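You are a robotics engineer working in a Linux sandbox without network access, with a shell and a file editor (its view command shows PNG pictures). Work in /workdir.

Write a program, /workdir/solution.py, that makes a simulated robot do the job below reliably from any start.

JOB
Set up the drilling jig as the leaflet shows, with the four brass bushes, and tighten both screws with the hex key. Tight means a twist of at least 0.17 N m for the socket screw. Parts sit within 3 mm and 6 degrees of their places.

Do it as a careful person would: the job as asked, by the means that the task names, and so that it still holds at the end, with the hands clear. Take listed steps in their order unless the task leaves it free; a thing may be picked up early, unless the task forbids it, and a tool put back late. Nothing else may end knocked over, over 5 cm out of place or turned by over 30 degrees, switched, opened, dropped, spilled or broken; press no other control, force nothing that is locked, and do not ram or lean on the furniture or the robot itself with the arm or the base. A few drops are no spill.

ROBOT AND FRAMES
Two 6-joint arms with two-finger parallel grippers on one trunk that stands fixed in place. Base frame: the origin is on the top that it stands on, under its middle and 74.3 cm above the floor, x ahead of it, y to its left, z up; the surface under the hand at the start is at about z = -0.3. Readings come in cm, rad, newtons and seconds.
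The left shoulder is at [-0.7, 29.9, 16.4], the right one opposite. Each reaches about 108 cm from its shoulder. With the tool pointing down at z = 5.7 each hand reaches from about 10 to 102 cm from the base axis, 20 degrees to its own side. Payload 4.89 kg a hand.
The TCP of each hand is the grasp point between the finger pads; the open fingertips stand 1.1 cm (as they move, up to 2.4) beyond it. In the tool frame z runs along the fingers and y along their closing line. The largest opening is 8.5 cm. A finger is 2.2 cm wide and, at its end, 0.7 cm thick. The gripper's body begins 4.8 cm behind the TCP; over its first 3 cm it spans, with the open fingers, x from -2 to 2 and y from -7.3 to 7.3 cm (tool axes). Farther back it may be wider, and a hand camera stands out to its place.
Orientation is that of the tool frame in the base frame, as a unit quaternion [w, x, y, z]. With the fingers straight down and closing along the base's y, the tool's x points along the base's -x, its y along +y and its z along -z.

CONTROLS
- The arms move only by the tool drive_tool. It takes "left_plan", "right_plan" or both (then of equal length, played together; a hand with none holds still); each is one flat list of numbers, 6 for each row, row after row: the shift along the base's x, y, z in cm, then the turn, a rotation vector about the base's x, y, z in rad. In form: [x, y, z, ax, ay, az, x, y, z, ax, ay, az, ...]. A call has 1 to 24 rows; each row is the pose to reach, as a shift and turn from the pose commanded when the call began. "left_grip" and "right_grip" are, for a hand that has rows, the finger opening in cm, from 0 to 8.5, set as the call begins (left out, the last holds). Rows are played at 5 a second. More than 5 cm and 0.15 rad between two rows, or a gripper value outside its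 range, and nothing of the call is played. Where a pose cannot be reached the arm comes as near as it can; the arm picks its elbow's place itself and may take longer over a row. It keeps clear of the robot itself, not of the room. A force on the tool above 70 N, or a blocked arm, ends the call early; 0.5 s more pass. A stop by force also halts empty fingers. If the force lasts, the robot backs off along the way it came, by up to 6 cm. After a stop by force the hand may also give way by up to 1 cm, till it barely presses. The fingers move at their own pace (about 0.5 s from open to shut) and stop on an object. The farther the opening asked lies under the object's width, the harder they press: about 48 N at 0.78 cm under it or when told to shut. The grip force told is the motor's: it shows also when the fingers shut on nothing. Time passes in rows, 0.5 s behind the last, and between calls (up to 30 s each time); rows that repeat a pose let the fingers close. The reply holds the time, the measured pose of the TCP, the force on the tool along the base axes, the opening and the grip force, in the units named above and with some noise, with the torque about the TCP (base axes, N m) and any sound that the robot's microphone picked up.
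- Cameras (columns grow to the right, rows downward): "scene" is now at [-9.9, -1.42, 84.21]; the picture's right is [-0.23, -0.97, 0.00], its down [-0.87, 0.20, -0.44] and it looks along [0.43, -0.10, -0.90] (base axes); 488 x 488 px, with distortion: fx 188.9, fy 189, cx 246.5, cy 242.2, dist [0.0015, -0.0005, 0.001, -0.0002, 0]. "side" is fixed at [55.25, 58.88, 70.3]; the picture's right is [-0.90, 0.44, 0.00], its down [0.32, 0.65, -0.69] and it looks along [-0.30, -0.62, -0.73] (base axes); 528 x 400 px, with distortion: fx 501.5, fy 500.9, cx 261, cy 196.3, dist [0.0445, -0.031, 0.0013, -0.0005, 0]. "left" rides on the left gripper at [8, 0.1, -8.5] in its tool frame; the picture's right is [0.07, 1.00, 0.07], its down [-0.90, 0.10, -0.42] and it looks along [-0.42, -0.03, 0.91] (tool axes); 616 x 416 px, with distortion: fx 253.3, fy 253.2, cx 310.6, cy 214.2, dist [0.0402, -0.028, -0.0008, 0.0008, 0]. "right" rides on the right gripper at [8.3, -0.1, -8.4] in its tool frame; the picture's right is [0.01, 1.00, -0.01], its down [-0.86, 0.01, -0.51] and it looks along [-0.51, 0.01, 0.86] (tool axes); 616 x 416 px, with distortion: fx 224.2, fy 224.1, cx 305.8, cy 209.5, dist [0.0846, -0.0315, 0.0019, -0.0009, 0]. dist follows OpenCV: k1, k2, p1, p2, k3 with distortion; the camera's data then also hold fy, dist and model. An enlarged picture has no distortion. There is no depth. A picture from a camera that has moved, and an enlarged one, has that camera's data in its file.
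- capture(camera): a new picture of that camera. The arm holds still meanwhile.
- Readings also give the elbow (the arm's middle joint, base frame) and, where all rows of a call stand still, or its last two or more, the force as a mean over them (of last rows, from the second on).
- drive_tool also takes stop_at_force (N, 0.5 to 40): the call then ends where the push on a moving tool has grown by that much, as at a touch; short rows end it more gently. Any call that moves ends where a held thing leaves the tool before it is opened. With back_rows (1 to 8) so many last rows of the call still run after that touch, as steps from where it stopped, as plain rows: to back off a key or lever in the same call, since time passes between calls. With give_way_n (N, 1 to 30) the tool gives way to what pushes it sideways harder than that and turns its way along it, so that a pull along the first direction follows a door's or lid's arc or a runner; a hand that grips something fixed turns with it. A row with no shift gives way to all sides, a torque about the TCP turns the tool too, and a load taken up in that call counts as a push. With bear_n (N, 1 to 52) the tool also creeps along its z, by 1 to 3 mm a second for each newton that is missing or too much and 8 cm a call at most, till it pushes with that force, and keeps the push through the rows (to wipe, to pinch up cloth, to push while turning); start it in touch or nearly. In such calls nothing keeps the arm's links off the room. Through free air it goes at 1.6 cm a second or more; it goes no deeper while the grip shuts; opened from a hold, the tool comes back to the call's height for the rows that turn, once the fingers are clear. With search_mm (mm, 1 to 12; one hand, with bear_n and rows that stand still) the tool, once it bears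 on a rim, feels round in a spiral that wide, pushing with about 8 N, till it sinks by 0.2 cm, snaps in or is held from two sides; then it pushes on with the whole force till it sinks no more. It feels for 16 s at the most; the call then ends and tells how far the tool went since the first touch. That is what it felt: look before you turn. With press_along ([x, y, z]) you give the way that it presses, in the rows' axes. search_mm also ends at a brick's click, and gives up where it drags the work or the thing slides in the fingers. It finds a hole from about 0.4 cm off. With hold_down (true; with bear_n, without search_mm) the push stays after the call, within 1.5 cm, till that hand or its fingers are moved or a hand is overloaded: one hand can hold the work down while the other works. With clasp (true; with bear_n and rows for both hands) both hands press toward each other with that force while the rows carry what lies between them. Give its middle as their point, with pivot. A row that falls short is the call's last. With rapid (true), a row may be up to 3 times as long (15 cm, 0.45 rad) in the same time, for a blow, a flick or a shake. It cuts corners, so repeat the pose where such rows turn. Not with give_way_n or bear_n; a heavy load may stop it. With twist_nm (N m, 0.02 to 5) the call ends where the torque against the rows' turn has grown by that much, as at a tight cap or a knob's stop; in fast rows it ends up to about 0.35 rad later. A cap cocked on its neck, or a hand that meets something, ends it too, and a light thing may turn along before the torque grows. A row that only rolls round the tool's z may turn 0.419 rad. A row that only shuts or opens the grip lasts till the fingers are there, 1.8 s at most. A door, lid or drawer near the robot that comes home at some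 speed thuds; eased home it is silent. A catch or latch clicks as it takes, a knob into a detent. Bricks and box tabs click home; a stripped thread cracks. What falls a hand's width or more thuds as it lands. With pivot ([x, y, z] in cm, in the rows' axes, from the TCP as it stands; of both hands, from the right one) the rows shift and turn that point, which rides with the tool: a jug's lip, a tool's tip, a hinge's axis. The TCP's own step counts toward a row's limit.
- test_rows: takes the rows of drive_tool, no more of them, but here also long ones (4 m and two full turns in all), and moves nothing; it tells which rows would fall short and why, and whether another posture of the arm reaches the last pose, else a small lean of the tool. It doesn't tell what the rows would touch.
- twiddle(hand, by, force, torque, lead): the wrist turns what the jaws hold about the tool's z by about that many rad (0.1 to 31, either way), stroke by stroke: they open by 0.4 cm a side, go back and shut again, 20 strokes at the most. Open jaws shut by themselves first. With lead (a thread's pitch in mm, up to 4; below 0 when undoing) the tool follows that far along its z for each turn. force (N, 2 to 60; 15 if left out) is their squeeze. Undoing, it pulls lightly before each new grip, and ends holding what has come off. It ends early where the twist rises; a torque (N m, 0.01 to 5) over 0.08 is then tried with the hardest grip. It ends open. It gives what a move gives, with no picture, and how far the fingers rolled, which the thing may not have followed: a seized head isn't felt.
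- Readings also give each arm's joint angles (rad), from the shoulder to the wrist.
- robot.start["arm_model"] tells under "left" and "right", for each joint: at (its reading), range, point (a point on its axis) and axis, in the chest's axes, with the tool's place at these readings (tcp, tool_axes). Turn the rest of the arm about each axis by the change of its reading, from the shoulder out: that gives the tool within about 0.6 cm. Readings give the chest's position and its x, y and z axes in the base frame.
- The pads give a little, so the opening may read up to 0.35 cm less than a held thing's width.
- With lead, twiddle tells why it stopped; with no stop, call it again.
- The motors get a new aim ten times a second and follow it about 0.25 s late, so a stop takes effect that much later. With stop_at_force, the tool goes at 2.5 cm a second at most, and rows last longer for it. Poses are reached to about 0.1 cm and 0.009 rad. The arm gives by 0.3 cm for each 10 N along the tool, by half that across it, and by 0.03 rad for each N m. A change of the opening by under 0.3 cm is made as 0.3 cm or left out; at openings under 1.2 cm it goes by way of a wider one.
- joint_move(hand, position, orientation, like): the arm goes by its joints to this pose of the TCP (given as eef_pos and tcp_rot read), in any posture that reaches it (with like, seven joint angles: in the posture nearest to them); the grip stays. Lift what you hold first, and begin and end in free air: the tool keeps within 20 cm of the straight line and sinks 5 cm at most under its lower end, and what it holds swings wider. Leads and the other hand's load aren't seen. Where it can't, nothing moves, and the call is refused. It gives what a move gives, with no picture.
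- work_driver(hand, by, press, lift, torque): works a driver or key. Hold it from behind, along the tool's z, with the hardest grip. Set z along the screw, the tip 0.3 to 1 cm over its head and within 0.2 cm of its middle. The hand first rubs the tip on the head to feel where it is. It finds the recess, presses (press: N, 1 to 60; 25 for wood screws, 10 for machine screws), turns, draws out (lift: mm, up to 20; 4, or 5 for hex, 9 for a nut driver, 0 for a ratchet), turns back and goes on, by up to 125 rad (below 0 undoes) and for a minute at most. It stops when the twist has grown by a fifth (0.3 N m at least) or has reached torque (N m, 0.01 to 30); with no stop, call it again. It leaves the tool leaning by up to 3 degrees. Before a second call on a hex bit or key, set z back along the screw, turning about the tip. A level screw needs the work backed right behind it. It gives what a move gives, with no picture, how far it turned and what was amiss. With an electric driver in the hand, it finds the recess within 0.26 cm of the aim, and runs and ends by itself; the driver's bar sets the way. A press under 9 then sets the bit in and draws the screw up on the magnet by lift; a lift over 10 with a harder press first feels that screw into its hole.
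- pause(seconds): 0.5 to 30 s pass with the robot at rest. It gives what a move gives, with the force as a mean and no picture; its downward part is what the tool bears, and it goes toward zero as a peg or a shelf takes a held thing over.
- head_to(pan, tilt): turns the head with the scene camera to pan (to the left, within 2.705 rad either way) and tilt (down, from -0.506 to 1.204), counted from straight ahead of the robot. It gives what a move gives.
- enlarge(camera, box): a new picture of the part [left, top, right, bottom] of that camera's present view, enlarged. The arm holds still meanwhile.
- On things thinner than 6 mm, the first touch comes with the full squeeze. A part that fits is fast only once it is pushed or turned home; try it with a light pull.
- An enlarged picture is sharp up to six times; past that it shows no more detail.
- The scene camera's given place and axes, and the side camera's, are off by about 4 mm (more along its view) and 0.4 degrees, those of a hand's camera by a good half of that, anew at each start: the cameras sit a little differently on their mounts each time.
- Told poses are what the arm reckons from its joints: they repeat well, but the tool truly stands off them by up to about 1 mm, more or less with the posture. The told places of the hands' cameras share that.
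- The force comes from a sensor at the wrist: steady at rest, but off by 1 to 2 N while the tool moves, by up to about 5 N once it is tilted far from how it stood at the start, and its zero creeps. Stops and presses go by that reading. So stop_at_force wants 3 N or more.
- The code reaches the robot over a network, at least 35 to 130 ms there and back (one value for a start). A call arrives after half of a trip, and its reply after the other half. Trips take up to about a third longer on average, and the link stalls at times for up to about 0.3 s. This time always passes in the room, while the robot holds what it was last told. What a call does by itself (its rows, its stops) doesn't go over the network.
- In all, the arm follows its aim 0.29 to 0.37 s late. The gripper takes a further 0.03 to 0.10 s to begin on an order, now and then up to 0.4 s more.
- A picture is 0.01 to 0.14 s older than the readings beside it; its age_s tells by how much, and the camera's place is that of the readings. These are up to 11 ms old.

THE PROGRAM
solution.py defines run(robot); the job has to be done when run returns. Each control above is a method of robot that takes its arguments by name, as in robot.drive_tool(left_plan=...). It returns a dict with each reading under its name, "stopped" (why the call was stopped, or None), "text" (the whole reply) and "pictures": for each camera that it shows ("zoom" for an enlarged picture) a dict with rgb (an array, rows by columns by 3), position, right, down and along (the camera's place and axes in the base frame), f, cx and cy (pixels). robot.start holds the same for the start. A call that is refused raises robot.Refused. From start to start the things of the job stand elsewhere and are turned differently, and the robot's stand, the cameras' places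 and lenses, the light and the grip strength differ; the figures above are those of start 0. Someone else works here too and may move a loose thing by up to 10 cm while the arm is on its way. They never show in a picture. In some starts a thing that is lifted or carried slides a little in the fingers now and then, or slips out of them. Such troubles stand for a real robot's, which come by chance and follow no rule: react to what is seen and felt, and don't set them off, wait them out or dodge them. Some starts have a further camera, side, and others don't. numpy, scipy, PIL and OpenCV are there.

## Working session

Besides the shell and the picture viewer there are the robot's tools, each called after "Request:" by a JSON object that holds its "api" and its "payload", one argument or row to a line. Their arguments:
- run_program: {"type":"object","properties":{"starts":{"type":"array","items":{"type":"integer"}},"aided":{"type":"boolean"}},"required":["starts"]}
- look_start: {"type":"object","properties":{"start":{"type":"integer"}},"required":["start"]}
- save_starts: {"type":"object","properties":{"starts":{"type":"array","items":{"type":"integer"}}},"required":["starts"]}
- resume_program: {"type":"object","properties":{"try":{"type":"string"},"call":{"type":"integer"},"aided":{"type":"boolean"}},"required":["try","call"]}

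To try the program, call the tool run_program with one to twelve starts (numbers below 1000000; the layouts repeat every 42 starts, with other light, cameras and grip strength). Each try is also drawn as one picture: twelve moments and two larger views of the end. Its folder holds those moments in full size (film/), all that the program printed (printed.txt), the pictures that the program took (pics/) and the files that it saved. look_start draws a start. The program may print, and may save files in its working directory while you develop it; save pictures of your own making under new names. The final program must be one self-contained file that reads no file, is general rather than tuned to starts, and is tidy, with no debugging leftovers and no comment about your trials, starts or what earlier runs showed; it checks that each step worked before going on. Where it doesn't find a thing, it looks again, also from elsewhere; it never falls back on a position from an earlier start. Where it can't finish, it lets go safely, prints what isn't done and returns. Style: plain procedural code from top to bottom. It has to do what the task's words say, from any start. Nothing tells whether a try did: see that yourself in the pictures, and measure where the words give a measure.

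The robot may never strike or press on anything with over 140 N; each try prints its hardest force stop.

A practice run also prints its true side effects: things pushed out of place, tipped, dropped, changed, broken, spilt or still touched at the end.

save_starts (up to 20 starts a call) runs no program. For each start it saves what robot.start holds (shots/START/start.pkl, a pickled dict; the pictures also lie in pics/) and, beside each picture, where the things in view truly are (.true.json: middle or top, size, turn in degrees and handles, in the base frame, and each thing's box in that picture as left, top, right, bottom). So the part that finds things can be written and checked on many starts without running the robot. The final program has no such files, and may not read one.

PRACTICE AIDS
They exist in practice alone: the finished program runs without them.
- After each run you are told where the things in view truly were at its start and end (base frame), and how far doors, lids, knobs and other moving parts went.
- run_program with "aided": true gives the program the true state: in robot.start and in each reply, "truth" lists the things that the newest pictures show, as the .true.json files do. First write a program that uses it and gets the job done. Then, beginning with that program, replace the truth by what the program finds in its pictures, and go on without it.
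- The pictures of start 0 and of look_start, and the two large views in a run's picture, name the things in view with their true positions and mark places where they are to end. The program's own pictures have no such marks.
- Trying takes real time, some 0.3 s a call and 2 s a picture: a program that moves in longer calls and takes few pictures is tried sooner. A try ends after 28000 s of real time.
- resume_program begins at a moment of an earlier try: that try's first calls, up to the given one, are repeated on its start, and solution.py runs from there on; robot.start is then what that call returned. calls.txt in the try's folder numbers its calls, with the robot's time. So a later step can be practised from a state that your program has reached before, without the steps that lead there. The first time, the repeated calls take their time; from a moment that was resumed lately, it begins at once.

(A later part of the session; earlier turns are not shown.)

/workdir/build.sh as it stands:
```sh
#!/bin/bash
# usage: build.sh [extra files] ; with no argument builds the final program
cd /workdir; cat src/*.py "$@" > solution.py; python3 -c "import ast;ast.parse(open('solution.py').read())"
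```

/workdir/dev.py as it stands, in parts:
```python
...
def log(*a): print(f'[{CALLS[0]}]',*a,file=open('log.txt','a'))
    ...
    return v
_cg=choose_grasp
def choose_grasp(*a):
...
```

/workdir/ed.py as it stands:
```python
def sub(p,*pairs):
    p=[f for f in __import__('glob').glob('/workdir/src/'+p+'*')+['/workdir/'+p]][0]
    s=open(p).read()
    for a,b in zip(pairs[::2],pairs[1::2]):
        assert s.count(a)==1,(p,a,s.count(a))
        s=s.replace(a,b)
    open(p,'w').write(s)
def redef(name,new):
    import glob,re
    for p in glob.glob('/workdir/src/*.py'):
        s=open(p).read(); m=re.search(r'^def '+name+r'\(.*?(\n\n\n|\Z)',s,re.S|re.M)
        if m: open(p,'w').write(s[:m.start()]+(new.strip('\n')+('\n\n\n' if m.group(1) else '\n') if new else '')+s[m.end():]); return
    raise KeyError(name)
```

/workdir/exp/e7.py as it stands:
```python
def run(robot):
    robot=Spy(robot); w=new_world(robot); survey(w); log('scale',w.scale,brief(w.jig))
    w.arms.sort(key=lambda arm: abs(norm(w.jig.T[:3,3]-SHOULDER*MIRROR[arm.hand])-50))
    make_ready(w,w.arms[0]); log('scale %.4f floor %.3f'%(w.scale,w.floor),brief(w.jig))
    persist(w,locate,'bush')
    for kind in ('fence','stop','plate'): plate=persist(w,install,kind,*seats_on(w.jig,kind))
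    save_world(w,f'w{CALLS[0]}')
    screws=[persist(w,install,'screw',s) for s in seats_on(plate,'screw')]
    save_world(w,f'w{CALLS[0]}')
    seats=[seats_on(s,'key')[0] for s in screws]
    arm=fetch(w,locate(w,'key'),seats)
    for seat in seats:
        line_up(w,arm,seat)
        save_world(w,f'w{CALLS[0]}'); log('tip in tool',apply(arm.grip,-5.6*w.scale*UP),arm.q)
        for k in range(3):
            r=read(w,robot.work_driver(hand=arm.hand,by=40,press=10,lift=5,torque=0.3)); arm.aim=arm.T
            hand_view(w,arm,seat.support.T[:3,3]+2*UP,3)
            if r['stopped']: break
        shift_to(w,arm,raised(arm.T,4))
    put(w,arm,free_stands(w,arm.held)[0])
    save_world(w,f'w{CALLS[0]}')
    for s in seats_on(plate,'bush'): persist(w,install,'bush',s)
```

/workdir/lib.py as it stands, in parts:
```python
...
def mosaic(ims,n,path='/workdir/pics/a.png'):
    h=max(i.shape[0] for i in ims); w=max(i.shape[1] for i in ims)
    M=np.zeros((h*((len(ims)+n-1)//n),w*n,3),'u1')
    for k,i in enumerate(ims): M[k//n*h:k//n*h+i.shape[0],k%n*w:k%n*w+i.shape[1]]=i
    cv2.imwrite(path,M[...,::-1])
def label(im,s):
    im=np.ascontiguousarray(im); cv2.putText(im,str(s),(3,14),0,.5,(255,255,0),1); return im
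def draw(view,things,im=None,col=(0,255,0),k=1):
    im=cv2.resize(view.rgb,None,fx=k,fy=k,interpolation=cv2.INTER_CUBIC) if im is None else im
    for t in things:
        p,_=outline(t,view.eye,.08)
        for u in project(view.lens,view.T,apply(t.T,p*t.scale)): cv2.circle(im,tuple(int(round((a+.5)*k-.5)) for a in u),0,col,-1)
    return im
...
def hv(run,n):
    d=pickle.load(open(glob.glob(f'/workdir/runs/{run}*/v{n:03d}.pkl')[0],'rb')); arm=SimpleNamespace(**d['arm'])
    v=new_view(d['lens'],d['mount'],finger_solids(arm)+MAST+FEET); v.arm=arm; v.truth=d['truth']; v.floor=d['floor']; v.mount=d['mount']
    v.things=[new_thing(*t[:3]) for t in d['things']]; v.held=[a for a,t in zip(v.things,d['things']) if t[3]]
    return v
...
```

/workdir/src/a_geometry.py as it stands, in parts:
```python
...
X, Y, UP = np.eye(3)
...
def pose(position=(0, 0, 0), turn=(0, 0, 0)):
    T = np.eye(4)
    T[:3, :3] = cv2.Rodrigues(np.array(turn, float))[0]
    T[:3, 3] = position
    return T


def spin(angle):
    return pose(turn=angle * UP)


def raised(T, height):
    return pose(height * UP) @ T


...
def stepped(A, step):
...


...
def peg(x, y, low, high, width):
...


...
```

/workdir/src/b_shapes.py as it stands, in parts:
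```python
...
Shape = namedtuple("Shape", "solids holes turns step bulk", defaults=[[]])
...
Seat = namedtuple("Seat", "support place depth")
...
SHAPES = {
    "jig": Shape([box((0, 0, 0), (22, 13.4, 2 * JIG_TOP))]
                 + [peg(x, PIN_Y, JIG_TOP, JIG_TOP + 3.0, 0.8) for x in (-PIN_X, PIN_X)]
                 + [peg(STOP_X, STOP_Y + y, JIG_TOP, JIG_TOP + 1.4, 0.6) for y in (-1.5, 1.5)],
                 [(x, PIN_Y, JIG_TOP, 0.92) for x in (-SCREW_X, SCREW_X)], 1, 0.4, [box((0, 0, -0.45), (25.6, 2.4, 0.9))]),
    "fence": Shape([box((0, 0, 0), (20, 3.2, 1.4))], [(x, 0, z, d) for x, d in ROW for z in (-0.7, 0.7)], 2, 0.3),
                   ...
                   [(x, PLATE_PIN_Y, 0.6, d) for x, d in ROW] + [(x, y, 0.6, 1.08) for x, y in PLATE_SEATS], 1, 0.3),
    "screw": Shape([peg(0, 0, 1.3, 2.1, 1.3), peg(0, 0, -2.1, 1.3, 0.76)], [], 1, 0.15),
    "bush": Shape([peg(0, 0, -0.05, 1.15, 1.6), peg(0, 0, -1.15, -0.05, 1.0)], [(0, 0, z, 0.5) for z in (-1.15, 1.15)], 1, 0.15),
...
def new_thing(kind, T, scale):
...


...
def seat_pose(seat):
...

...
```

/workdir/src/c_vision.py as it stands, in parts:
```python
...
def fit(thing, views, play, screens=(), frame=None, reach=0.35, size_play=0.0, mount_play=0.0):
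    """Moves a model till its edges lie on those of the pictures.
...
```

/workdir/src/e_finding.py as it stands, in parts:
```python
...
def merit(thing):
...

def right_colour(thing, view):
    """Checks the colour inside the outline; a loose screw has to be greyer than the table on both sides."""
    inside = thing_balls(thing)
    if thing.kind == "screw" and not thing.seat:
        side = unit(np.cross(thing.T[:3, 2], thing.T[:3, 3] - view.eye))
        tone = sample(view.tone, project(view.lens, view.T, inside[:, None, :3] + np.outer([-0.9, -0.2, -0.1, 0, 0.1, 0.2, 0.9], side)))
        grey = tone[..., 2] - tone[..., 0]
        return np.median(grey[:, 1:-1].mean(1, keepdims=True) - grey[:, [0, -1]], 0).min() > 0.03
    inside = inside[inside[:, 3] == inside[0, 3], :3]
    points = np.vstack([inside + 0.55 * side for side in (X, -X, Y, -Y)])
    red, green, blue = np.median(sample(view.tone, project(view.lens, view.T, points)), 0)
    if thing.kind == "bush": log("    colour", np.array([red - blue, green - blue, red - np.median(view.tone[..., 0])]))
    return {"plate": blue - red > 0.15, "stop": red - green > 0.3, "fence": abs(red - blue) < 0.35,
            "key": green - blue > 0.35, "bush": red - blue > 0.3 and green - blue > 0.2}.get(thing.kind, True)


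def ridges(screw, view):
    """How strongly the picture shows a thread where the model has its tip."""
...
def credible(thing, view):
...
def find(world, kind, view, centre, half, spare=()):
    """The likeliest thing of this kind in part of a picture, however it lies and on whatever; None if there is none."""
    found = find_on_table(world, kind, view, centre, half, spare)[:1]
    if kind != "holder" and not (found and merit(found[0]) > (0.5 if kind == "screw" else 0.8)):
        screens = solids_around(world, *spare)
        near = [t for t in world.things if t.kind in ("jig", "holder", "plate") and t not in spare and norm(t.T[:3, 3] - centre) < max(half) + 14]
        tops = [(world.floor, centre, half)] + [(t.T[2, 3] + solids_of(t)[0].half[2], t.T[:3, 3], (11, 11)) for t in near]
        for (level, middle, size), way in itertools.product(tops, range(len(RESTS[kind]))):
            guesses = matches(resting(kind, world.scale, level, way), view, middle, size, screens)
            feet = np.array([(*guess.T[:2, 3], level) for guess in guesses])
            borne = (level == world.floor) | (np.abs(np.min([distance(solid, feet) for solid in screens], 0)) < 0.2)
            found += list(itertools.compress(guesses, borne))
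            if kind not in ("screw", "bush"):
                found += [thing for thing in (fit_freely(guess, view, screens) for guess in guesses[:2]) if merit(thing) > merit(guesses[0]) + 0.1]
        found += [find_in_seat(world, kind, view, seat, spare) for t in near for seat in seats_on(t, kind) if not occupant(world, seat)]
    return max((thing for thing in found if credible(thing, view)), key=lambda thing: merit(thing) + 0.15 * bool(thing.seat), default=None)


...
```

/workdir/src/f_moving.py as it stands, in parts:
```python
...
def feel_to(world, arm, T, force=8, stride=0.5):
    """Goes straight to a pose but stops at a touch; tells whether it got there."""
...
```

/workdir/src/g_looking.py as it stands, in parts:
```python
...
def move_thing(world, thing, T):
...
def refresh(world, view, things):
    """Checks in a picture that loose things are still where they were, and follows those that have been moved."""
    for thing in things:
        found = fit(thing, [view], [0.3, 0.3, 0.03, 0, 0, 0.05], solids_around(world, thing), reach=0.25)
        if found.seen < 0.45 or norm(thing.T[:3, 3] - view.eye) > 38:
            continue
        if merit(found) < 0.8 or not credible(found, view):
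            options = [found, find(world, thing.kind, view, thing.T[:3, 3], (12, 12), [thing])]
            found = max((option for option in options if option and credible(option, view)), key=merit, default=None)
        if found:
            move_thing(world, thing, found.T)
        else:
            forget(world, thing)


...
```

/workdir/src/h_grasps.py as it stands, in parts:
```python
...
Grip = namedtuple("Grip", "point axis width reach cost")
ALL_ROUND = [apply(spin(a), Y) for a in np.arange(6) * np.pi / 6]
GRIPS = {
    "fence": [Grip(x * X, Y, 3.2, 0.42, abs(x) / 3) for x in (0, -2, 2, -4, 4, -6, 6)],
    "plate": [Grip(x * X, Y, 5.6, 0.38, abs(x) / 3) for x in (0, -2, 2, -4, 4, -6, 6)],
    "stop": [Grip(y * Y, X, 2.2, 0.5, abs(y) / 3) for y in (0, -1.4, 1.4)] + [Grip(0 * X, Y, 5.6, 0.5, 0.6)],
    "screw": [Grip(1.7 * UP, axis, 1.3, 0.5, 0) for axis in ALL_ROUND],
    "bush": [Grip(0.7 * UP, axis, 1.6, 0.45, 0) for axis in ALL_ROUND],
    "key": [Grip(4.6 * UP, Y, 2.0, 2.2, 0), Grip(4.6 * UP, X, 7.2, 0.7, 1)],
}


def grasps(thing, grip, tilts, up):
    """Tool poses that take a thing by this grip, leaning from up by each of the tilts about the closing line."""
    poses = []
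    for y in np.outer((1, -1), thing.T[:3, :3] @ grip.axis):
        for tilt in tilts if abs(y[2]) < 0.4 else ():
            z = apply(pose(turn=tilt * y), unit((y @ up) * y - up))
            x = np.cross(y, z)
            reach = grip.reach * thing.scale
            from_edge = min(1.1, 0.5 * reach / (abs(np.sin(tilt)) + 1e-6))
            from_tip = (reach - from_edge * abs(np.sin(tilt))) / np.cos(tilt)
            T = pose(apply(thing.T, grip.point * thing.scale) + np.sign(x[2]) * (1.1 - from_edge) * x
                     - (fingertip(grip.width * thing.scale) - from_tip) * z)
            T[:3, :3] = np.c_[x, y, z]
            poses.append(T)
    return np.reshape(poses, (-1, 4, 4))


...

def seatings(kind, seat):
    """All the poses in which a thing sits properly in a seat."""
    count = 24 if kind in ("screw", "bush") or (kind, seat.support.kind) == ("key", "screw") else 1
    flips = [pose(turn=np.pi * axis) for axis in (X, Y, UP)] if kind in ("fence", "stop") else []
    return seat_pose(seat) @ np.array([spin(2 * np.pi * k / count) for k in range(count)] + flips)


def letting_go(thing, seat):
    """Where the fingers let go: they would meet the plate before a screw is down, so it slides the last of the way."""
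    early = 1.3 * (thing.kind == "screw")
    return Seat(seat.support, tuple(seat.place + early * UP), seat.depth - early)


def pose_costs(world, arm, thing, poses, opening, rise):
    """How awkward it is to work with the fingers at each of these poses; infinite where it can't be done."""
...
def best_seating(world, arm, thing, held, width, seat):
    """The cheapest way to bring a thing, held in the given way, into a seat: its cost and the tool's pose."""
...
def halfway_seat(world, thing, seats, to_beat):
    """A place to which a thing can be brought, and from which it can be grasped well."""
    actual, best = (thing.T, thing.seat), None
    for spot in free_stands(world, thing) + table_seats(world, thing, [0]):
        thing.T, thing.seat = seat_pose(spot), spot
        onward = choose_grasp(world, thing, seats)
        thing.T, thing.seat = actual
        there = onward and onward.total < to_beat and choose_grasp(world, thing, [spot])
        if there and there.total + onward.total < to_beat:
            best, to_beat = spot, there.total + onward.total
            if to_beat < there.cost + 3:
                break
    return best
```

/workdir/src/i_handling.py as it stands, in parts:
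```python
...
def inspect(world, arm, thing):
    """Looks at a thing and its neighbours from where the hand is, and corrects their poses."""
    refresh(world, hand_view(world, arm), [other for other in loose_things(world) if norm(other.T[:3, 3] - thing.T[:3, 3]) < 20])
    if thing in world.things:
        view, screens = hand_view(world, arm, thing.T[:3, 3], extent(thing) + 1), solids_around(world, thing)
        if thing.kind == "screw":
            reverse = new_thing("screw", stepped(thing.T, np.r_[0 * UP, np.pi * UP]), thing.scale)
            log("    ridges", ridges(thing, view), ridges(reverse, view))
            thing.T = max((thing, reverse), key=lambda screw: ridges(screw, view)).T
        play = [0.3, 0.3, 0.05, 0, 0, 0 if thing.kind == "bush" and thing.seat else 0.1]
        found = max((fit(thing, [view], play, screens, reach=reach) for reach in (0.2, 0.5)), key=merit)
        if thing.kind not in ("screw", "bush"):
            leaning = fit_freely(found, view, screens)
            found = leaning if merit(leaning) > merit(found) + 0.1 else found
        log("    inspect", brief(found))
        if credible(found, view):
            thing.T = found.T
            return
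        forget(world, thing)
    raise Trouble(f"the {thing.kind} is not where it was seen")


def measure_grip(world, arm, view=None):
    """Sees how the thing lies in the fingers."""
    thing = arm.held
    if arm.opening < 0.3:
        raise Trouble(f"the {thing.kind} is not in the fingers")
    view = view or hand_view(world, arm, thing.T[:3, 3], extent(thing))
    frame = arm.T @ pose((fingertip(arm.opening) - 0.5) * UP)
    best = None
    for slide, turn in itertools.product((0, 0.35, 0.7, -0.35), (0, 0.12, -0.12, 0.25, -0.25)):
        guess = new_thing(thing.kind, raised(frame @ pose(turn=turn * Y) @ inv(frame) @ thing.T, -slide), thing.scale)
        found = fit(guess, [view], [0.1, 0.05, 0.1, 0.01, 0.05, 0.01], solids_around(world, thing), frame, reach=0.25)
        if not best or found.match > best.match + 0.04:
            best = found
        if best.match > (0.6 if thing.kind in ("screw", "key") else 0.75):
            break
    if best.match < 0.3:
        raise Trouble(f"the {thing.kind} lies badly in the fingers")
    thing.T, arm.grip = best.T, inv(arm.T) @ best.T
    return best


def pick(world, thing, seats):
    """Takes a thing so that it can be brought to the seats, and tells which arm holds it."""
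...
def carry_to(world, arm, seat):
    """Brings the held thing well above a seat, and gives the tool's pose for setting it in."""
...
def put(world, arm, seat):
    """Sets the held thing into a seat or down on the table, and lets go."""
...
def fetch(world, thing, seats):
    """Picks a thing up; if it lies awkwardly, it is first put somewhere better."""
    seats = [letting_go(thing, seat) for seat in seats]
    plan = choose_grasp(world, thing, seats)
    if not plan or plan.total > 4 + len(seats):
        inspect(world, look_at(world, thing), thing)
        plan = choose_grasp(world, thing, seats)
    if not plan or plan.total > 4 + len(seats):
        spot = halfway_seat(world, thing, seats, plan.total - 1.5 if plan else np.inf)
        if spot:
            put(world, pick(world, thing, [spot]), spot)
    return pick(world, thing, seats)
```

```bash
cd /workdir && grep -v "free_hand\|TROUBLE the screw can" runs/023_start0/log.txt | tail -14 | cut -c1-200; echo; grep -n "" runs/023_start1/log.txt | awk -F: '$1>30' | grep -v "measure_grip\|colour\|stock" | sed -n '/pick  <plate/,$p' | head -30 | cut -c1-250; echo; grep "TROUBLE" runs/023_start3/log.txt | head | cut -c1-200;  grep -v "free_hand\|TROUBLE the screw can" runs/023_start3/log.txt | tail -8 | cut -c1-200
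```

```text
[152] find  screw  [ 24.37 -51.43   0.3 ] [12 12] [<screw [ 24.37 -51.43   0.3 ] yaw 137.7 tilt 84.2 m0.58 s1.00>] -> <screw [ 24.37 -51.59   0.31] yaw 132.6 tilt 84.2 m0.64 s1.00>
[153]     ridges 0.013000195 0.015484121
[153]     inspect <screw [ 24.65 -51.73   0.3 ] yaw -41.9 tilt 84.2 m0.47 s1.00>
[153]   grasp <screw [ 24.65 -51.73   0.3 ] yaw -41.9 tilt 84.2 m0.58 s1.00> plan(right 0.97 1.40 zin[ 0.85 -0.   -0.52])
[159] find  screw  [ 24.65 -51.73   0.3 ] [12 12] [<screw [ 24.65 -51.73   0.3 ] yaw -41.9 tilt 84.2 m0.58 s1.00>] -> <screw [ 24.35 -51.49   0.31] yaw 139.6 tilt 84.2 m0.72 s1.00>
[160]     ridges 0.016091585 0.0028569747
[160]     inspect <screw [ 24.37 -51.49   0.31] yaw 136.3 tilt 84.2 m0.66 s1.00>
[160]   grasp <screw [ 24.37 -51.49   0.31] yaw 136.3 tilt 84.2 m0.58 s1.00> plan(right 1.79 2.00 zin[ 0.98 -0.    0.2 ])
[166] find  screw  [ 24.37 -51.49   0.31] [12 12] [<screw [ 24.37 -51.49   0.31] yaw 136.3 tilt 84.2 m0.58 s1.00>] -> <screw [ 24.36 -51.59   0.31] yaw 132.8 tilt 84.2 m0.64 s1.00>
[167]     ridges 0.014897515 0.014137446
[167]     inspect <screw [ 24.42 -51.52   0.33] yaw 137.3 tilt 84.2 m0.78 s1.00>
[171]     deeper -0.33861992730466595
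[174] measure_grip  right -> <screw [ 24.48 -51.58   4.42] yaw 135.3 tilt 89.7 m0.82 s0.82>
[174] pick  <screw [ 24.48 -51.58   4.42] yaw 135.3 tilt 89.7 m0.58 s1.00> [seat(table,[25.   19.12  0.31])] -> right

71:[163] pick  <plate [49.01 36.34  4.06] yaw -0.7 tilt 0.2 m0.99 s1.00> [seat(jig,[33.88  3.18  3.14])] -> right
72:[165]   * drive_tool {} t 225.5 stopped in row 18 (right hand): the held thing left the tool {} [33.89, 3.15, 10.48] F [0.6, 0.4, 0.1] M [-0.06, 0.08, 0.0] 0.0
73:[165] put  right seat(jig,[33.88  3.18  3.14]) TROUBLE stopped in row 18 (right hand): the held thing left the tool; the commanded pose is now the measured one
74:[165] install  plate seat(jig,[33.88  3.18  3.14]) TROUBLE stopped in row 18 (right hand): the held thing left the tool; the commanded pose is now the measured one
75:[165] TROUBLE stopped in row 18 (right hand): the held thing left the tool; the commanded pose is now the measured one
76:[166] forget  <plate [33.87  3.17  8.76] yaw -95.7 tilt 0.2 m0.99 s1.00> -> None
77:[166] free_hand  -> None
78:[169] find  plate  [39.89 11.05 -0.02] [26 26] -> None
79:[172] find  plate  [13.12  4.9  -0.02] [26 26] -> <plate [33.6   5.27  2.41] yaw -95.0 tilt 16.0 m0.87 s0.75>
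80:[172] search_by_hand  plate 5 -> <plate [33.6   5.27  2.41] yaw -95.0 tilt 16.0 m0.87 s0.75>
81:[172]   grasp <plate [33.6   5.27  2.41] yaw -95.0 tilt 16.0 m0.87 s0.75> plan(right 3.23 3.49 zin[-0.13 -0.   -0.99])
82:[176] find  screw  [22.79 14.16 -0.03] [12 12] [<screw [22.79 14.16 -0.03] yaw 81.9 tilt 84.2 m0.69 s1.00>] -> <screw [22.92 11.82 -0.03] yaw -85.5 tilt 84.2 m0.57 s1.00>
83:[176] find  plate  [33.6   5.27  2.41] [12 12] [<plate [33.6   5.27  2.41] yaw -95.0 tilt 16.0 m0.87 s0.75>] -> <plate [33.63  5.64  1.8 ] yaw -95.4 tilt 0.0 m0.68 s0.55>
84:[177]     inspect <plate [33.35  5.5   3.33] yaw -94.8 tilt 38.3 m0.93 s0.98>
85:[177]   grasp <plate [33.35  5.5   3.33] yaw -94.8 tilt 38.3 m0.87 s0.75> None
86:[177] pick  <plate [33.35  5.5   3.33] yaw -94.8 tilt 38.3 m0.87 s0.75> [seat(jig,[33.88  3.18  3.14])] TROUBLE there is no way to grasp the plate
87:[177] install  plate seat(jig,[33.88  3.18  3.14]) TROUBLE there is no way to grasp the plate
88:[177] TROUBLE there is no way to grasp the plate
89:[178] free_hand  -> None
90:[180] look_at  <plate [33.35  5.5   3.33] yaw -94.8 tilt 38.3 m0.87 s0.75> -> right
91:[181] find  screw  [22.92 11.82 -0.03] [12 12] [<screw [22.92 11.82 -0.03] yaw -85.5 tilt 84.2 m0.69 s1.00>] -> <screw [22.7  11.93 -0.03] yaw -87.9 tilt 84.2 m0.46 s1.00>
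92:[182]     inspect <plate [33.37  5.48  3.37] yaw -94.9 tilt 38.3 m0.98 s0.98>
93:[182] halfway_seat  <plate [33.37  5.48  3.37] yaw -94.9 tilt 38.3 m0.87 s0.75> [seat(jig,[33.88  3.18  3.14])] inf -> None
94:[182]   grasp <plate [33.37  5.48  3.37] yaw -94.9 tilt 38.3 m0.87 s0.75> None
95:[182] pick  <plate [33.37  5.48  3.37] yaw -94.9 tilt 38.3 m0.87 s0.75> [seat(jig,[33.88  3.18  3.14])] TROUBLE there is no way to grasp the plate
96:[182] install  plate seat(jig,[33.88  3.18  3.14]) TROUBLE there is no way to grasp the plate
97:[182] TROUBLE there is no way to grasp the plate
98:[183] free_hand  -> None
99:[185] look_at  <plate [33.37  5.48  3.37] yaw -94.9 tilt 38.3 m0.87 s0.75> -> right
100:[186] find  screw  [22.7  11.93 -0.03] [12 12] [<screw [22.7  11.93 -0.03] yaw -87.9 tilt 84.2 m0.69 s1.00>] -> <screw [22.93 11.87 -0.03] yaw -86.3 tilt 84.2 m0.70 s1.00>

[171] pick  <screw [ 16.4  -17.7    0.22] yaw 151.4 tilt 84.2 m0.85 s1.00> [seat(plate,[36.89 11.4   4.85])] TROUBLE there is no way to grasp the screw
[171] install  screw seat(plate,[36.89 11.4   3.44]) TROUBLE there is no way to grasp the screw
[171] TROUBLE there is no way to grasp the screw
[208] pick  <screw [ 16.32 -17.74   0.23] yaw 151.2 tilt 84.2 m0.85 s1.00> [seat(table,[49.   43.75  0.22])] TROUBLE the screw does not lie still
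[208] install  screw seat(plate,[36.89 11.4   3.44]) TROUBLE the screw does not lie still
[208] TROUBLE the screw does not lie still
[247] pick  <screw [ 16.47 -17.82   0.22] yaw -26.0 tilt 84.2 m0.85 s1.00> [seat(table,[49.   43.75  0.22])] TROUBLE the fingers missed the screw
[247] install  screw seat(plate,[36.89 11.4   3.44]) TROUBLE the fingers missed the screw
[247] TROUBLE the fingers missed the screw
[262] pick  <screw [ 16.4  -17.69   0.23] yaw -25.7 tilt 84.2 m0.85 s1.00> [seat(plate,[36.89 11.4   4.85])] TROUBLE the fingers missed the screw
[297] halfway_seat  <screw [ 16.46 -17.69   0.2 ] yaw 152.7 tilt 84.2 m0.85 s1.00> [seat(plate,[36.89 11.4   4.85])] inf -> seat(table,[49.   43.75  0.22])
[297]   grasp <screw [ 16.46 -17.69   0.2 ] yaw 152.7 tilt 84.2 m0.85 s1.00> plan(left 0.28 0.34 zin[ 0.99  0.   -0.1 ])
[301] find  screw  [ 16.46 -17.69   0.2 ] [12 12] [<screw [ 16.46 -17.69   0.2 ] yaw 152.7 tilt 84.2 m0.85 s1.00>] -> <screw [ 16.46 -17.59   0.22] yaw 153.5 tilt 84.2 m0.59 s1.00>
[302]     ridges 0.034171537 0.03383628
[302]     inspect <screw [ 16.39 -17.61   0.22] yaw 152.9 tilt 84.2 m0.68 s1.00>
[306]     deeper -0.2183012057432272
[309] measure_grip  left -> <screw [ 16.34 -17.61   4.29] yaw -26.7 tilt 92.4 m0.66 s0.82>
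[309] pick  <screw [ 16.34 -17.61   4.29] yaw -26.7 tilt 92.4 m0.85 s1.00> [seat(table,[49.   43.75  0.22])] -> left
```

```bash
cd /workdir && grep -A1 ridges runs/023_start3/log.txt | grep -v "^--" | paste - - | cut -c1-140; python3 -c "
from lib import *
ims=[]
for r,n in [(0,153),(0,167),(3,302),(3,309),(0,174),(1,182)]:
    v=hv(f'023_start{r}',n); ims.append(label(draw(v,[t for t in v.things if t.kind in('plate','screw')]),n))
mosaic([cv2.resize(i,None,fx=.8,fy=.8,interpolation=cv2.INTER_AREA) for i in ims],3)"
```

```text
[166]     ridges 0.0074182353 0.02111139	[166]     inspect <screw [ 16.32 -17.63   0.22] yaw -23.8 tilt 84.2 m0.40 s1.00>
[171]     ridges 0.034253225 0.022977782	[171]     inspect <screw [ 16.4  -17.7    0.22] yaw 151.4 tilt 84.2 m0.78 s1.00>
[176]     ridges 0.027393911 0.0010397795	[176]     inspect <screw [ 16.43 -17.71   0.21] yaw 151.4 tilt 84.2 m0.80 s1.00>
[187]     ridges 0.010286495 0.050862737	[187]     inspect <screw [ 16.39 -17.83   0.21] yaw -28.6 tilt 84.2 m0.46 s1.00>
[194]     ridges 0.026082113 0.022982007	[194]     inspect <screw [ 16.32 -17.74   0.24] yaw 151.5 tilt 84.2 m0.76 s1.00>
[201]     ridges 0.015902817 0.049031198	[201]     inspect <screw [ 16.51 -17.87   0.24] yaw -27.9 tilt 84.2 m0.41 s1.00>
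[208]     ridges 0.028408838 0.02204188	[208]     inspect <screw [ 16.32 -17.74   0.23] yaw 151.2 tilt 84.2 m0.68 s1.00>
[213]     ridges 0.042396497 0.021817086	[213]     inspect <screw [ 16.32 -17.83   0.22] yaw 149.1 tilt 84.2 m0.53 s1.00>
[220]     ridges 0.007811397 0.054844975	[220]     inspect <screw [ 16.65 -17.96   0.22] yaw -28.1 tilt 84.2 m0.46 s1.00>
[227]     ridges 0.028320225 0.024670858	[227]     inspect <screw [ 16.31 -17.72   0.23] yaw 151.2 tilt 84.2 m0.65 s1.00>
[234]     ridges 0.010951642 0.047863923	[234]     inspect <screw [ 16.39 -17.84   0.23] yaw -28.9 tilt 84.2 m0.42 s1.00>
[241]     ridges 0.02511522 0.02704608	[241]     inspect <screw [ 16.47 -17.82   0.22] yaw -26.0 tilt 84.2 m0.42 s1.00>
[256]     ridges 0.02328566 0.03210181	[256]     inspect <screw [ 16.4  -17.69   0.23] yaw -25.7 tilt 84.2 m0.40 s1.00>
[269]     ridges 0.035754688 0.021012932	[269]     inspect <screw [ 16.47 -17.68   0.22] yaw 150.9 tilt 84.2 m0.75 s1.00>
[274]     ridges 0.0349925 0.060657587	[274]     inspect <screw [ 16.49 -17.59   0.22] yaw -27.8 tilt 84.2 m0.43 s1.00>
[279]     ridges 0.020569755 0.03887621	[279]     inspect <screw [ 16.4  -17.69   0.22] yaw -26.5 tilt 84.2 m0.42 s1.00>
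[292]     ridges 0.038455512 0.007222669	[292]     inspect <screw [ 16.48 -17.69   0.21] yaw 152.3 tilt 84.2 m0.74 s1.00>
[297]     ridges 0.03370899 0.0015409185	[297]     inspect <screw [ 16.46 -17.69   0.2 ] yaw 152.7 tilt 84.2 m0.79 s1.00>
[302]     ridges 0.034171537 0.03383628	[302]     inspect <screw [ 16.39 -17.61   0.22] yaw 152.9 tilt 84.2 m0.68 s1.00>
```

View /workdir/pics/a.png

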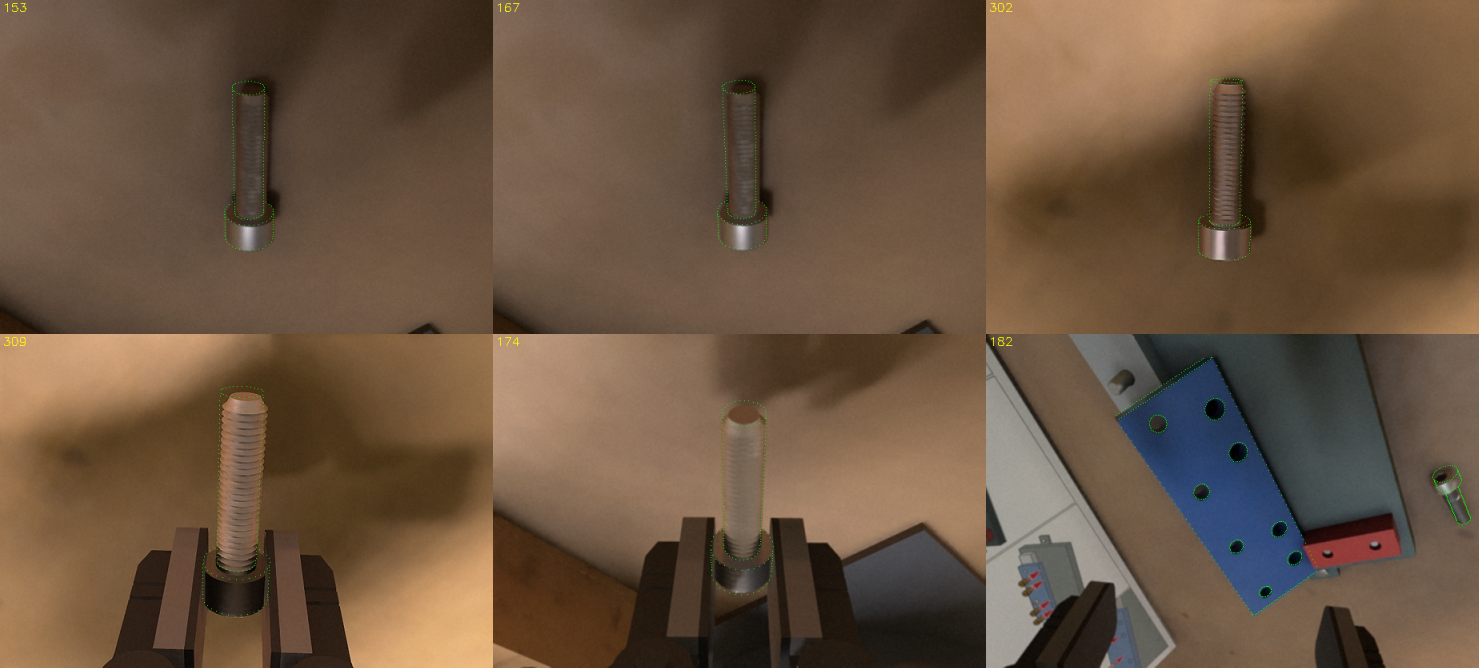

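```bash
cd /workdir && python3 - <<'EOF'
from ed import *
redef('ridges','')
sub('b_','''Shape([peg(0, 0, 1.3, 2.1, 1.3), peg(0, 0, -2.1, 1.3, 0.76)], [], 1, 0.15)''','''Shape([peg(0, 0, 1.3, 2.1, 1.3), peg(0, 0, -1.95, 1.3, 0.78)], [(0, 0, -2.1, 0.52), (0, 0, 2.1, 0.72)], 1, 0.15)''')
sub('i_','''        if thing.kind == "screw":
            reverse = new_thing("screw", stepped(thing.T, np.r_[0 * UP, np.pi * UP]), thing.scale)
            log("    ridges", ridges(thing, view), ridges(reverse, view))
            thing.T = max((thing, reverse), key=lambda screw: ridges(screw, view)).T
''','''        guesses = [thing] + [new_thing("screw", stepped(thing.T, np.r_[0 * UP, np.pi * UP]), thing.scale)] * (thing.kind == "screw")
''','''max((fit(thing, [view], play, screens, reach=reach) for reach in (0.2, 0.5)), key=merit)''','''max((fit(guess, [view], play, screens, reach=reach) for guess in guesses for reach in (0.15, 0.3, 0.5)), key=merit)''',
'''    thing = arm.held
    if seat.support.kind == "table":
        feel_to(world, arm, raised(carry_to(world, arm, seat), -0.3), 5, 0.25)
''','''    thing = arm.held
    if seat.support.kind == "table":
        feel_to(world, arm, raised(carry_to(world, arm, letting_go(thing, seat)), -1.3), 5, 0.25)
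''','''put(world, pick(world, thing, [spot]), spot)''','''put(world, pick(world, thing, [letting_go(thing, spot)]), spot)''')
sub('h_','''    early = 1.3 * (thing.kind == "screw")''','''    early = 0.6 if seat.support.kind == "table" else 1.3 * (thing.kind == "screw")''',
'''    return Seat(seat.support, tuple(seat.place + early * UP), seat.depth - early)''','''    return Seat(seat.support, tuple(seat.place + early * seat.support.T[2, :3]), max(seat.depth - early, 0))''',
'choose_grasp(world, thing, [spot])','choose_grasp(world, thing, [letting_go(thing, spot)])',
'''    "fence": [Grip(x * X, Y, 3.2, 0.42, abs(x) / 3) for x in (0, -2, 2, -4, 4, -6, 6)],
    "plate": [Grip(x * X, Y, 5.6, 0.38, abs(x) / 3) for x in (0, -2, 2, -4, 4, -6, 6)],
''','''    "fence": [Grip(x * X, Y, 3.2, 0.42, abs(x) / 3) for x in range(-8, 9, 2)],
    "plate": [Grip(x * X, Y, 5.6, 0.38, abs(x) / 3) for x in range(-6, 7, 2)],
''','''    "key": [Grip(4.6 * UP, Y, 2.0, 2.2, 0), Grip(4.6 * UP, X, 7.2, 0.7, 1)],
}
''','''    "key": [Grip(4.6 * UP, Y, 2.0, 2.2, 0)],
}

# Further grips, for things that have fallen into a corner or lean on something.
RESCUE_GRIPS = {
    "fence": [Grip(x * X, Y, 3.2, -0.15, 1) for x in (-8, -4, 0, 4, 8)]
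             + [Grip(x * X + y * Y, UP, 1.4, 0.6, abs(x) / 6) for x in (-9, -4, 0, 4, 9) for y in (-1, 1)],
    "plate": [Grip(x * X, Y, 5.6, -0.15, 1) for x in (-7, -3, 0, 3, 7)]
             + [Grip(x * X + y * Y, UP, 1.2, 0.7, abs(x) / 6) for x in (-7, -4, 0, 4, 7) for y in (-2.1, 0, 2.1)],
    "stop": [Grip(0 * X, X, 2.2, -0.2, 1), Grip(0 * X, Y, 5.6, -0.2, 1)] + [Grip(y * Y, UP, 1.6, 0.4, 1) for y in (-2, 0, 2)],
    "screw": [Grip(z * UP, axis, 0.8, 0.3, 1) for z in (-1.6, -0.7) for axis in ALL_ROUND],
    "bush": [Grip(0 * UP, UP, 2.3, 0.3, 1)],
    "key": [Grip(4.6 * UP, X, 7.2, 0.6, 1), Grip(0.5 * UP, X, 0.66, 0.3, 2)],
}
''','abs(y[2]) < 0.4','abs(y[2]) < 0.9')
redef('seatings','''
def seatings(kind, seat):
    """All the poses in which a thing sits properly in a seat; on the table, also those from which it tips into them."""
    count = 24 if kind in ("screw", "bush") or seat.support.kind == "screw" else 1
    turns = [spin(2 * np.pi * k / count) for k in range(count)] + [pose(turn=np.pi * axis) for axis in (X, Y, UP) if kind in ("fence", "stop")]
    if seat.support.kind == "table" and kind in ("fence", "plate", "stop"):
        half = SHAPES[kind].solids[0].half
        turns += [pose(np.median(half) * abs(np.sin(lean)) * UP, lean * np.eye(3)[half.argmax()]) @ T for lean in (-0.8, 0.8) for T in turns]
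    return seat_pose(seat) @ np.array(turns)
''')
redef('choose_grasp','''
def grasp_options(world, thing, grips, tilts, up):
    options = []
    for rank, arm in enumerate(world.arms):
        for grip, room in itertools.product(grips, (1.4, 0.6)):
            poses = grasps(thing, grip, tilts, up)
            width = grip.width * thing.scale
            opening = min(width + room, 8.5)
            costs = pose_costs(world, arm, thing, poses, opening, thing.seat.depth if thing.seat else 0)
            costs += grip.cost + 0.8 * rank + 0.3 / room + 0.5 * np.abs(poses[:, 2, :2]).sum(1) + 0.05 * world.random.random(len(poses))
            options += [SimpleNamespace(cost=cost, arm=arm, held=inv(T) @ thing.T, width=width, opening=opening)
                        for cost, T in zip(costs, poses) if np.isfinite(cost)]
    return sorted(options, key=lambda option: option.cost)


def choose_grasp(world, thing, seats):
    """The arm and grasp with which a thing can best be taken and brought to the seats; None if there is none."""
    if thing.kind in ("screw", "bush"):
        thing.T = thing.T @ spin(np.arctan2(-thing.T[2, 1], 1e-6 - thing.T[2, 0]))
    driving = seats[0].support.kind == "screw"
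    tilts, up = ([0], thing.T[:3, 2]) if driving else (np.arange(-8, 9) * 0.15, UP)
    best, best_cost = None, np.inf
    for grips in (GRIPS[thing.kind], RESCUE_GRIPS[thing.kind]):
        for option in grasp_options(world, thing, grips, tilts, up):
            if option.cost + 0.4 * len(seats) > best_cost:
                break
            option.total = option.cost + 1.5 * sum(best_seating(world, option.arm, thing, option.held, option.width, seat)[0] for seat in seats)
            if option.total < best_cost:
                best, best_cost = option, option.total
        if best_cost < 4 or seats[0].support.kind not in ("table", "holder"):
            break
    return best
''')
sub('g_','''        if found:
            move_thing(world, thing, found.T)
''','''        if found:
            twin = SHAPES[thing.kind].turns == 2 and found.T[:3, 0] @ thing.T[:3, 0] < 0
            move_thing(world, thing, found.T @ spin(np.pi * twin))
            thing.seat = found.seat
''','if merit(found) < 0.8 or not credible(found, view):','if not (certain(found) and credible(found, view)):')
sub('e_','''not (found and merit(found[0]) > (0.5 if kind == "screw" else 0.8))''','''not (found and certain(found[0]))''','''def right_colour(''','''def certain(thing):
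    return merit(thing) > {"screw": 0.55, "key": 0.6, "bush": 0.7}.get(thing.kind, 0.8)


def right_colour(''')
EOF
grep -h -B1 "stock" runs/023_start*/log.txt | grep -v "^--" | cut -c1-90 | awk '/stock/{s=$NF" "$(NF-1)} /colour/{print s,$0}' | head -40
sed -i 's/^def run(robot):/def run(robot):\n    try: run2(robot)\n    except Exception: log(traceback.format_exc()); print("CRASH")\ndef run2(robot):/' exp/e7.py
./build.sh dev.py exp/e7.py
```

```text
s0.65> m0.74 [45]     colour [ 1.05  0.69 -0.12]
s0.64> m0.75 [45]     colour [ 1.    0.66 -0.24]
s0.64> m0.89 [45]     colour [ 0.97  0.6  -0.35]
s0.64> m0.78 [45]     colour [ 0.95  0.59 -0.34]
s0.65> m0.87 [45]     colour [ 0.18  0.08 -0.96]
s0.63> m0.78 [45]     colour [ 0.23  0.13 -1.01]
s0.71> m0.88 [49]     colour [0.85 0.65 0.06]
s0.69> m0.71 [49]     colour [ 0.79  0.57 -0.  ]
s0.68> m0.80 [49]     colour [ 0.96  0.74 -0.06]
s0.66> m0.81 [49]     colour [ 0.98  0.75 -0.02]
s0.75> m0.80 [49]     colour [-0.    0.01 -0.59]
s0.71> m0.74 [49]     colour [ 0.09  0.07 -0.74]
s0.73> m0.80 [45]     colour [ 0.78  0.47 -0.38]
s0.70> m0.93 [45]     colour [ 0.81  0.48 -0.22]
s0.67> m0.86 [45]     colour [ 0.92  0.54 -0.12]
s0.65> m0.71 [45]     colour [ 0.93  0.56 -0.12]
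s0.75> m0.77 [45]     colour [ 0.05 -0.01 -0.79]
s0.71> m0.78 [45]     colour [ 0.12  0.04 -0.81]
```

Request:
{"api": "run_program", "payload": {
  "starts": [0,1,3],
  "aided": true
}}

```text
start 0: the program ran to its end; ended at 776 s after 457 calls; force stops 0; side effects: none; picture: runs/024_start0/film.png
truly, at the start (base frame, cm): jig fence middle [24.1, 11.6, 0.4], turned -176.0 degrees; side stop middle [18.5, -8.2, 0.5], turned -136.0 degrees; bush plate middle [44.1, 23.1, 0.3], turned -39.0 degrees; brass bush middle [21.9, -27.9, 3.8], turned -165.0 degrees; brass bush middle [21.8, -31.8, 3.8], turned -159.0 degrees; brass bush middle [21.8, -35.8, 3.8], turned -128.0 degrees; brass bush middle [21.7, -39.8, 3.8], turned 151.0 degrees; socket screw middle [24.4, -51.4, 0.2], turned -113.0 degrees; socket screw middle [10.4, -21.5, 0.2], turned -173.0 degrees; leaflet middle [54.2, -19.0, 12.4], turned -81.0 degrees; hex key middle [33.2, -31.0, 5.7], turned -91.0 degrees; black bush middle [26.8, -31.9, 3.8], turned -91.0 degrees; bush holder middle [27.2, -33.9, 1.7], turned -91.0 degrees; black bush middle [26.8, -27.9, 3.8], turned -91.0 degrees
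truly, at the end (base frame, cm): jig fence middle [33.5, -10.0, 2.2], turned -93.0 degrees; side stop middle [26.6, -1.7, 2.3], turned -93.0 degrees; bush plate middle [32.3, -9.9, 3.5], turned -93.0 degrees; brass bush middle [30.8, -6.9, 4.1], turned 87.0 degrees; brass bush middle [30.5, -12.7, 4.1], turned 77.0 degrees; brass bush middle [31.0, -4.2, 4.1], turned -56.0 degrees; brass bush middle [30.3, -15.5, 4.1], turned 180.0 degrees; socket screw middle [33.7, -7.8, 2.8], turned 58.0 degrees; socket screw middle [33.5, -12.2, 3.2], turned 180.0 degrees; black bush middle [26.8, -27.9, 3.8], turned -91.0 degrees; hex key middle [33.2, -31.0, 5.7], turned -90.0 degrees; black bush middle [26.8, -31.9, 3.8], turned -91.0 degrees; bush holder middle [27.2, -33.9, 1.7], turned -91.0 degrees; leaflet middle [54.2, -19.0, 12.4], turned -81.0 degrees

start 1: the program ran to its end; ended at 731 s after 463 calls; force stops 0; side effects: none; picture: runs/024_start1/film.png
truly, at the start (base frame, cm): jig fence middle [13.5, 24.7, 0.1], turned 143.0 degrees; side stop middle [28.2, 21.1, 0.2], turned 18.0 degrees; bush plate middle [48.9, 36.3, 0.0], turned -1.0 degrees; brass bush middle [12.4, -15.5, 3.4], turned -160.0 degrees; brass bush middle [14.8, -18.5, 3.4], turned 14.0 degrees; brass bush middle [17.2, -21.5, 3.4], turned -75.0 degrees; brass bush middle [19.6, -24.5, 3.4], turned -145.0 degrees; socket screw middle [22.7, 12.0, -0.1], turned 26.0 degrees; socket screw middle [20.9, -36.0, -0.1], turned -108.0 degrees; leaflet middle [55.3, -0.5, 12.4], turned -107.0 degrees; hex key middle [22.8, -10.8, 5.2], turned -51.0 degrees
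truly, at the end (base frame, cm): jig fence middle [35.1, 3.1, 1.9], turned -95.0 degrees; side stop middle [28.6, 11.5, 2.0], turned -96.0 degrees; bush plate middle [34.0, 3.2, 3.1], turned -95.0 degrees; brass bush middle [25.0, -7.8, 0.2], turned 175.0 degrees; brass bush middle [27.4, 7.9, 2.0], turned -100.0 degrees; brass bush middle [32.9, 8.8, 3.7], turned -11.0 degrees; brass bush middle [31.9, -2.0, 3.7], turned 35.0 degrees; socket screw middle [35.3, 5.2, 2.7], turned 178.0 degrees; socket screw middle [34.9, 1.0, 2.7], turned 108.0 degrees; hex key middle [22.8, -10.8, 5.2], turned -52.0 degrees; black bush middle [16.1, -12.5, 3.4], turned -51.0 degrees; black bush middle [18.5, -15.5, 3.4], turned -51.0 degrees; bush holder middle [20.1, -16.7, 1.4], turned -51.0 degrees; leaflet middle [55.3, -0.5, 12.4], turned -107.0 degrees

start 3: the program ran to its end; ended at 658 s after 380 calls; force stops 0; side effects: jig key is still touched; picture: runs/024_start3/film.png
truly, at the start (base frame, cm): jig fence middle [41.3, 51.0, 0.4], turned 19.0 degrees; side stop middle [41.1, 43.4, 0.5], turned 137.0 degrees; bush plate middle [13.4, 25.0, 0.3], turned 108.0 degrees; brass bush middle [29.8, -14.6, 4.0], turned -19.0 degrees; brass bush middle [29.1, -18.9, 4.0], turned 76.0 degrees; brass bush middle [28.5, -23.2, 4.0], turned 25.0 degrees; brass bush middle [27.9, -27.4, 4.0], turned -132.0 degrees; socket screw middle [47.0, 4.2, 0.2], turned -152.0 degrees; socket screw middle [16.4, -17.7, 0.2], turned -28.0 degrees; hex key middle [41.6, -19.6, 6.2], turned -98.0 degrees; black bush middle [35.1, -15.4, 4.0], turned -98.0 degrees; black bush middle [34.5, -19.7, 4.0], turned -98.0 degrees; leaflet middle [60.9, 6.9, 12.6],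 turned -85.0 degrees; bush holder middle [34.7, -21.9, 1.8], turned -98.0 degrees
truly, at the end (base frame, cm): jig fence middle [37.0, 9.0, 2.4], turned 94.0 degrees; side stop middle [28.3, 17.1, 2.5], turned 93.0 degrees; bush plate middle [35.7, 8.9, 3.8], turned -86.0 degrees; brass bush middle [29.8, -14.6, 4.0], turned -19.0 degrees; brass bush middle [29.1, -18.9, 4.0], turned 76.0 degrees; brass bush middle [28.5, -23.2, 4.0], turned 25.0 degrees; brass bush middle [27.9, -27.4, 4.0], turned -132.0 degrees; socket screw middle [37.2, 6.6, 3.3], turned 146.0 degrees; socket screw middle [36.9, 11.4, 3.4], turned -78.0 degrees; hex key middle [41.6, -19.1, 10.6], turned -99.0 degrees; black bush middle [34.5, -19.7, 4.0], turned -98.0 degrees; black bush middle [35.1, -15.4, 4.0], turned -98.0 degrees; bush holder middle [34.7, -21.9, 1.8], turned -98.0 degrees; leaflet middle [60.9, 6.9, 12.6], turned -85.0 degrees
CRASH
```

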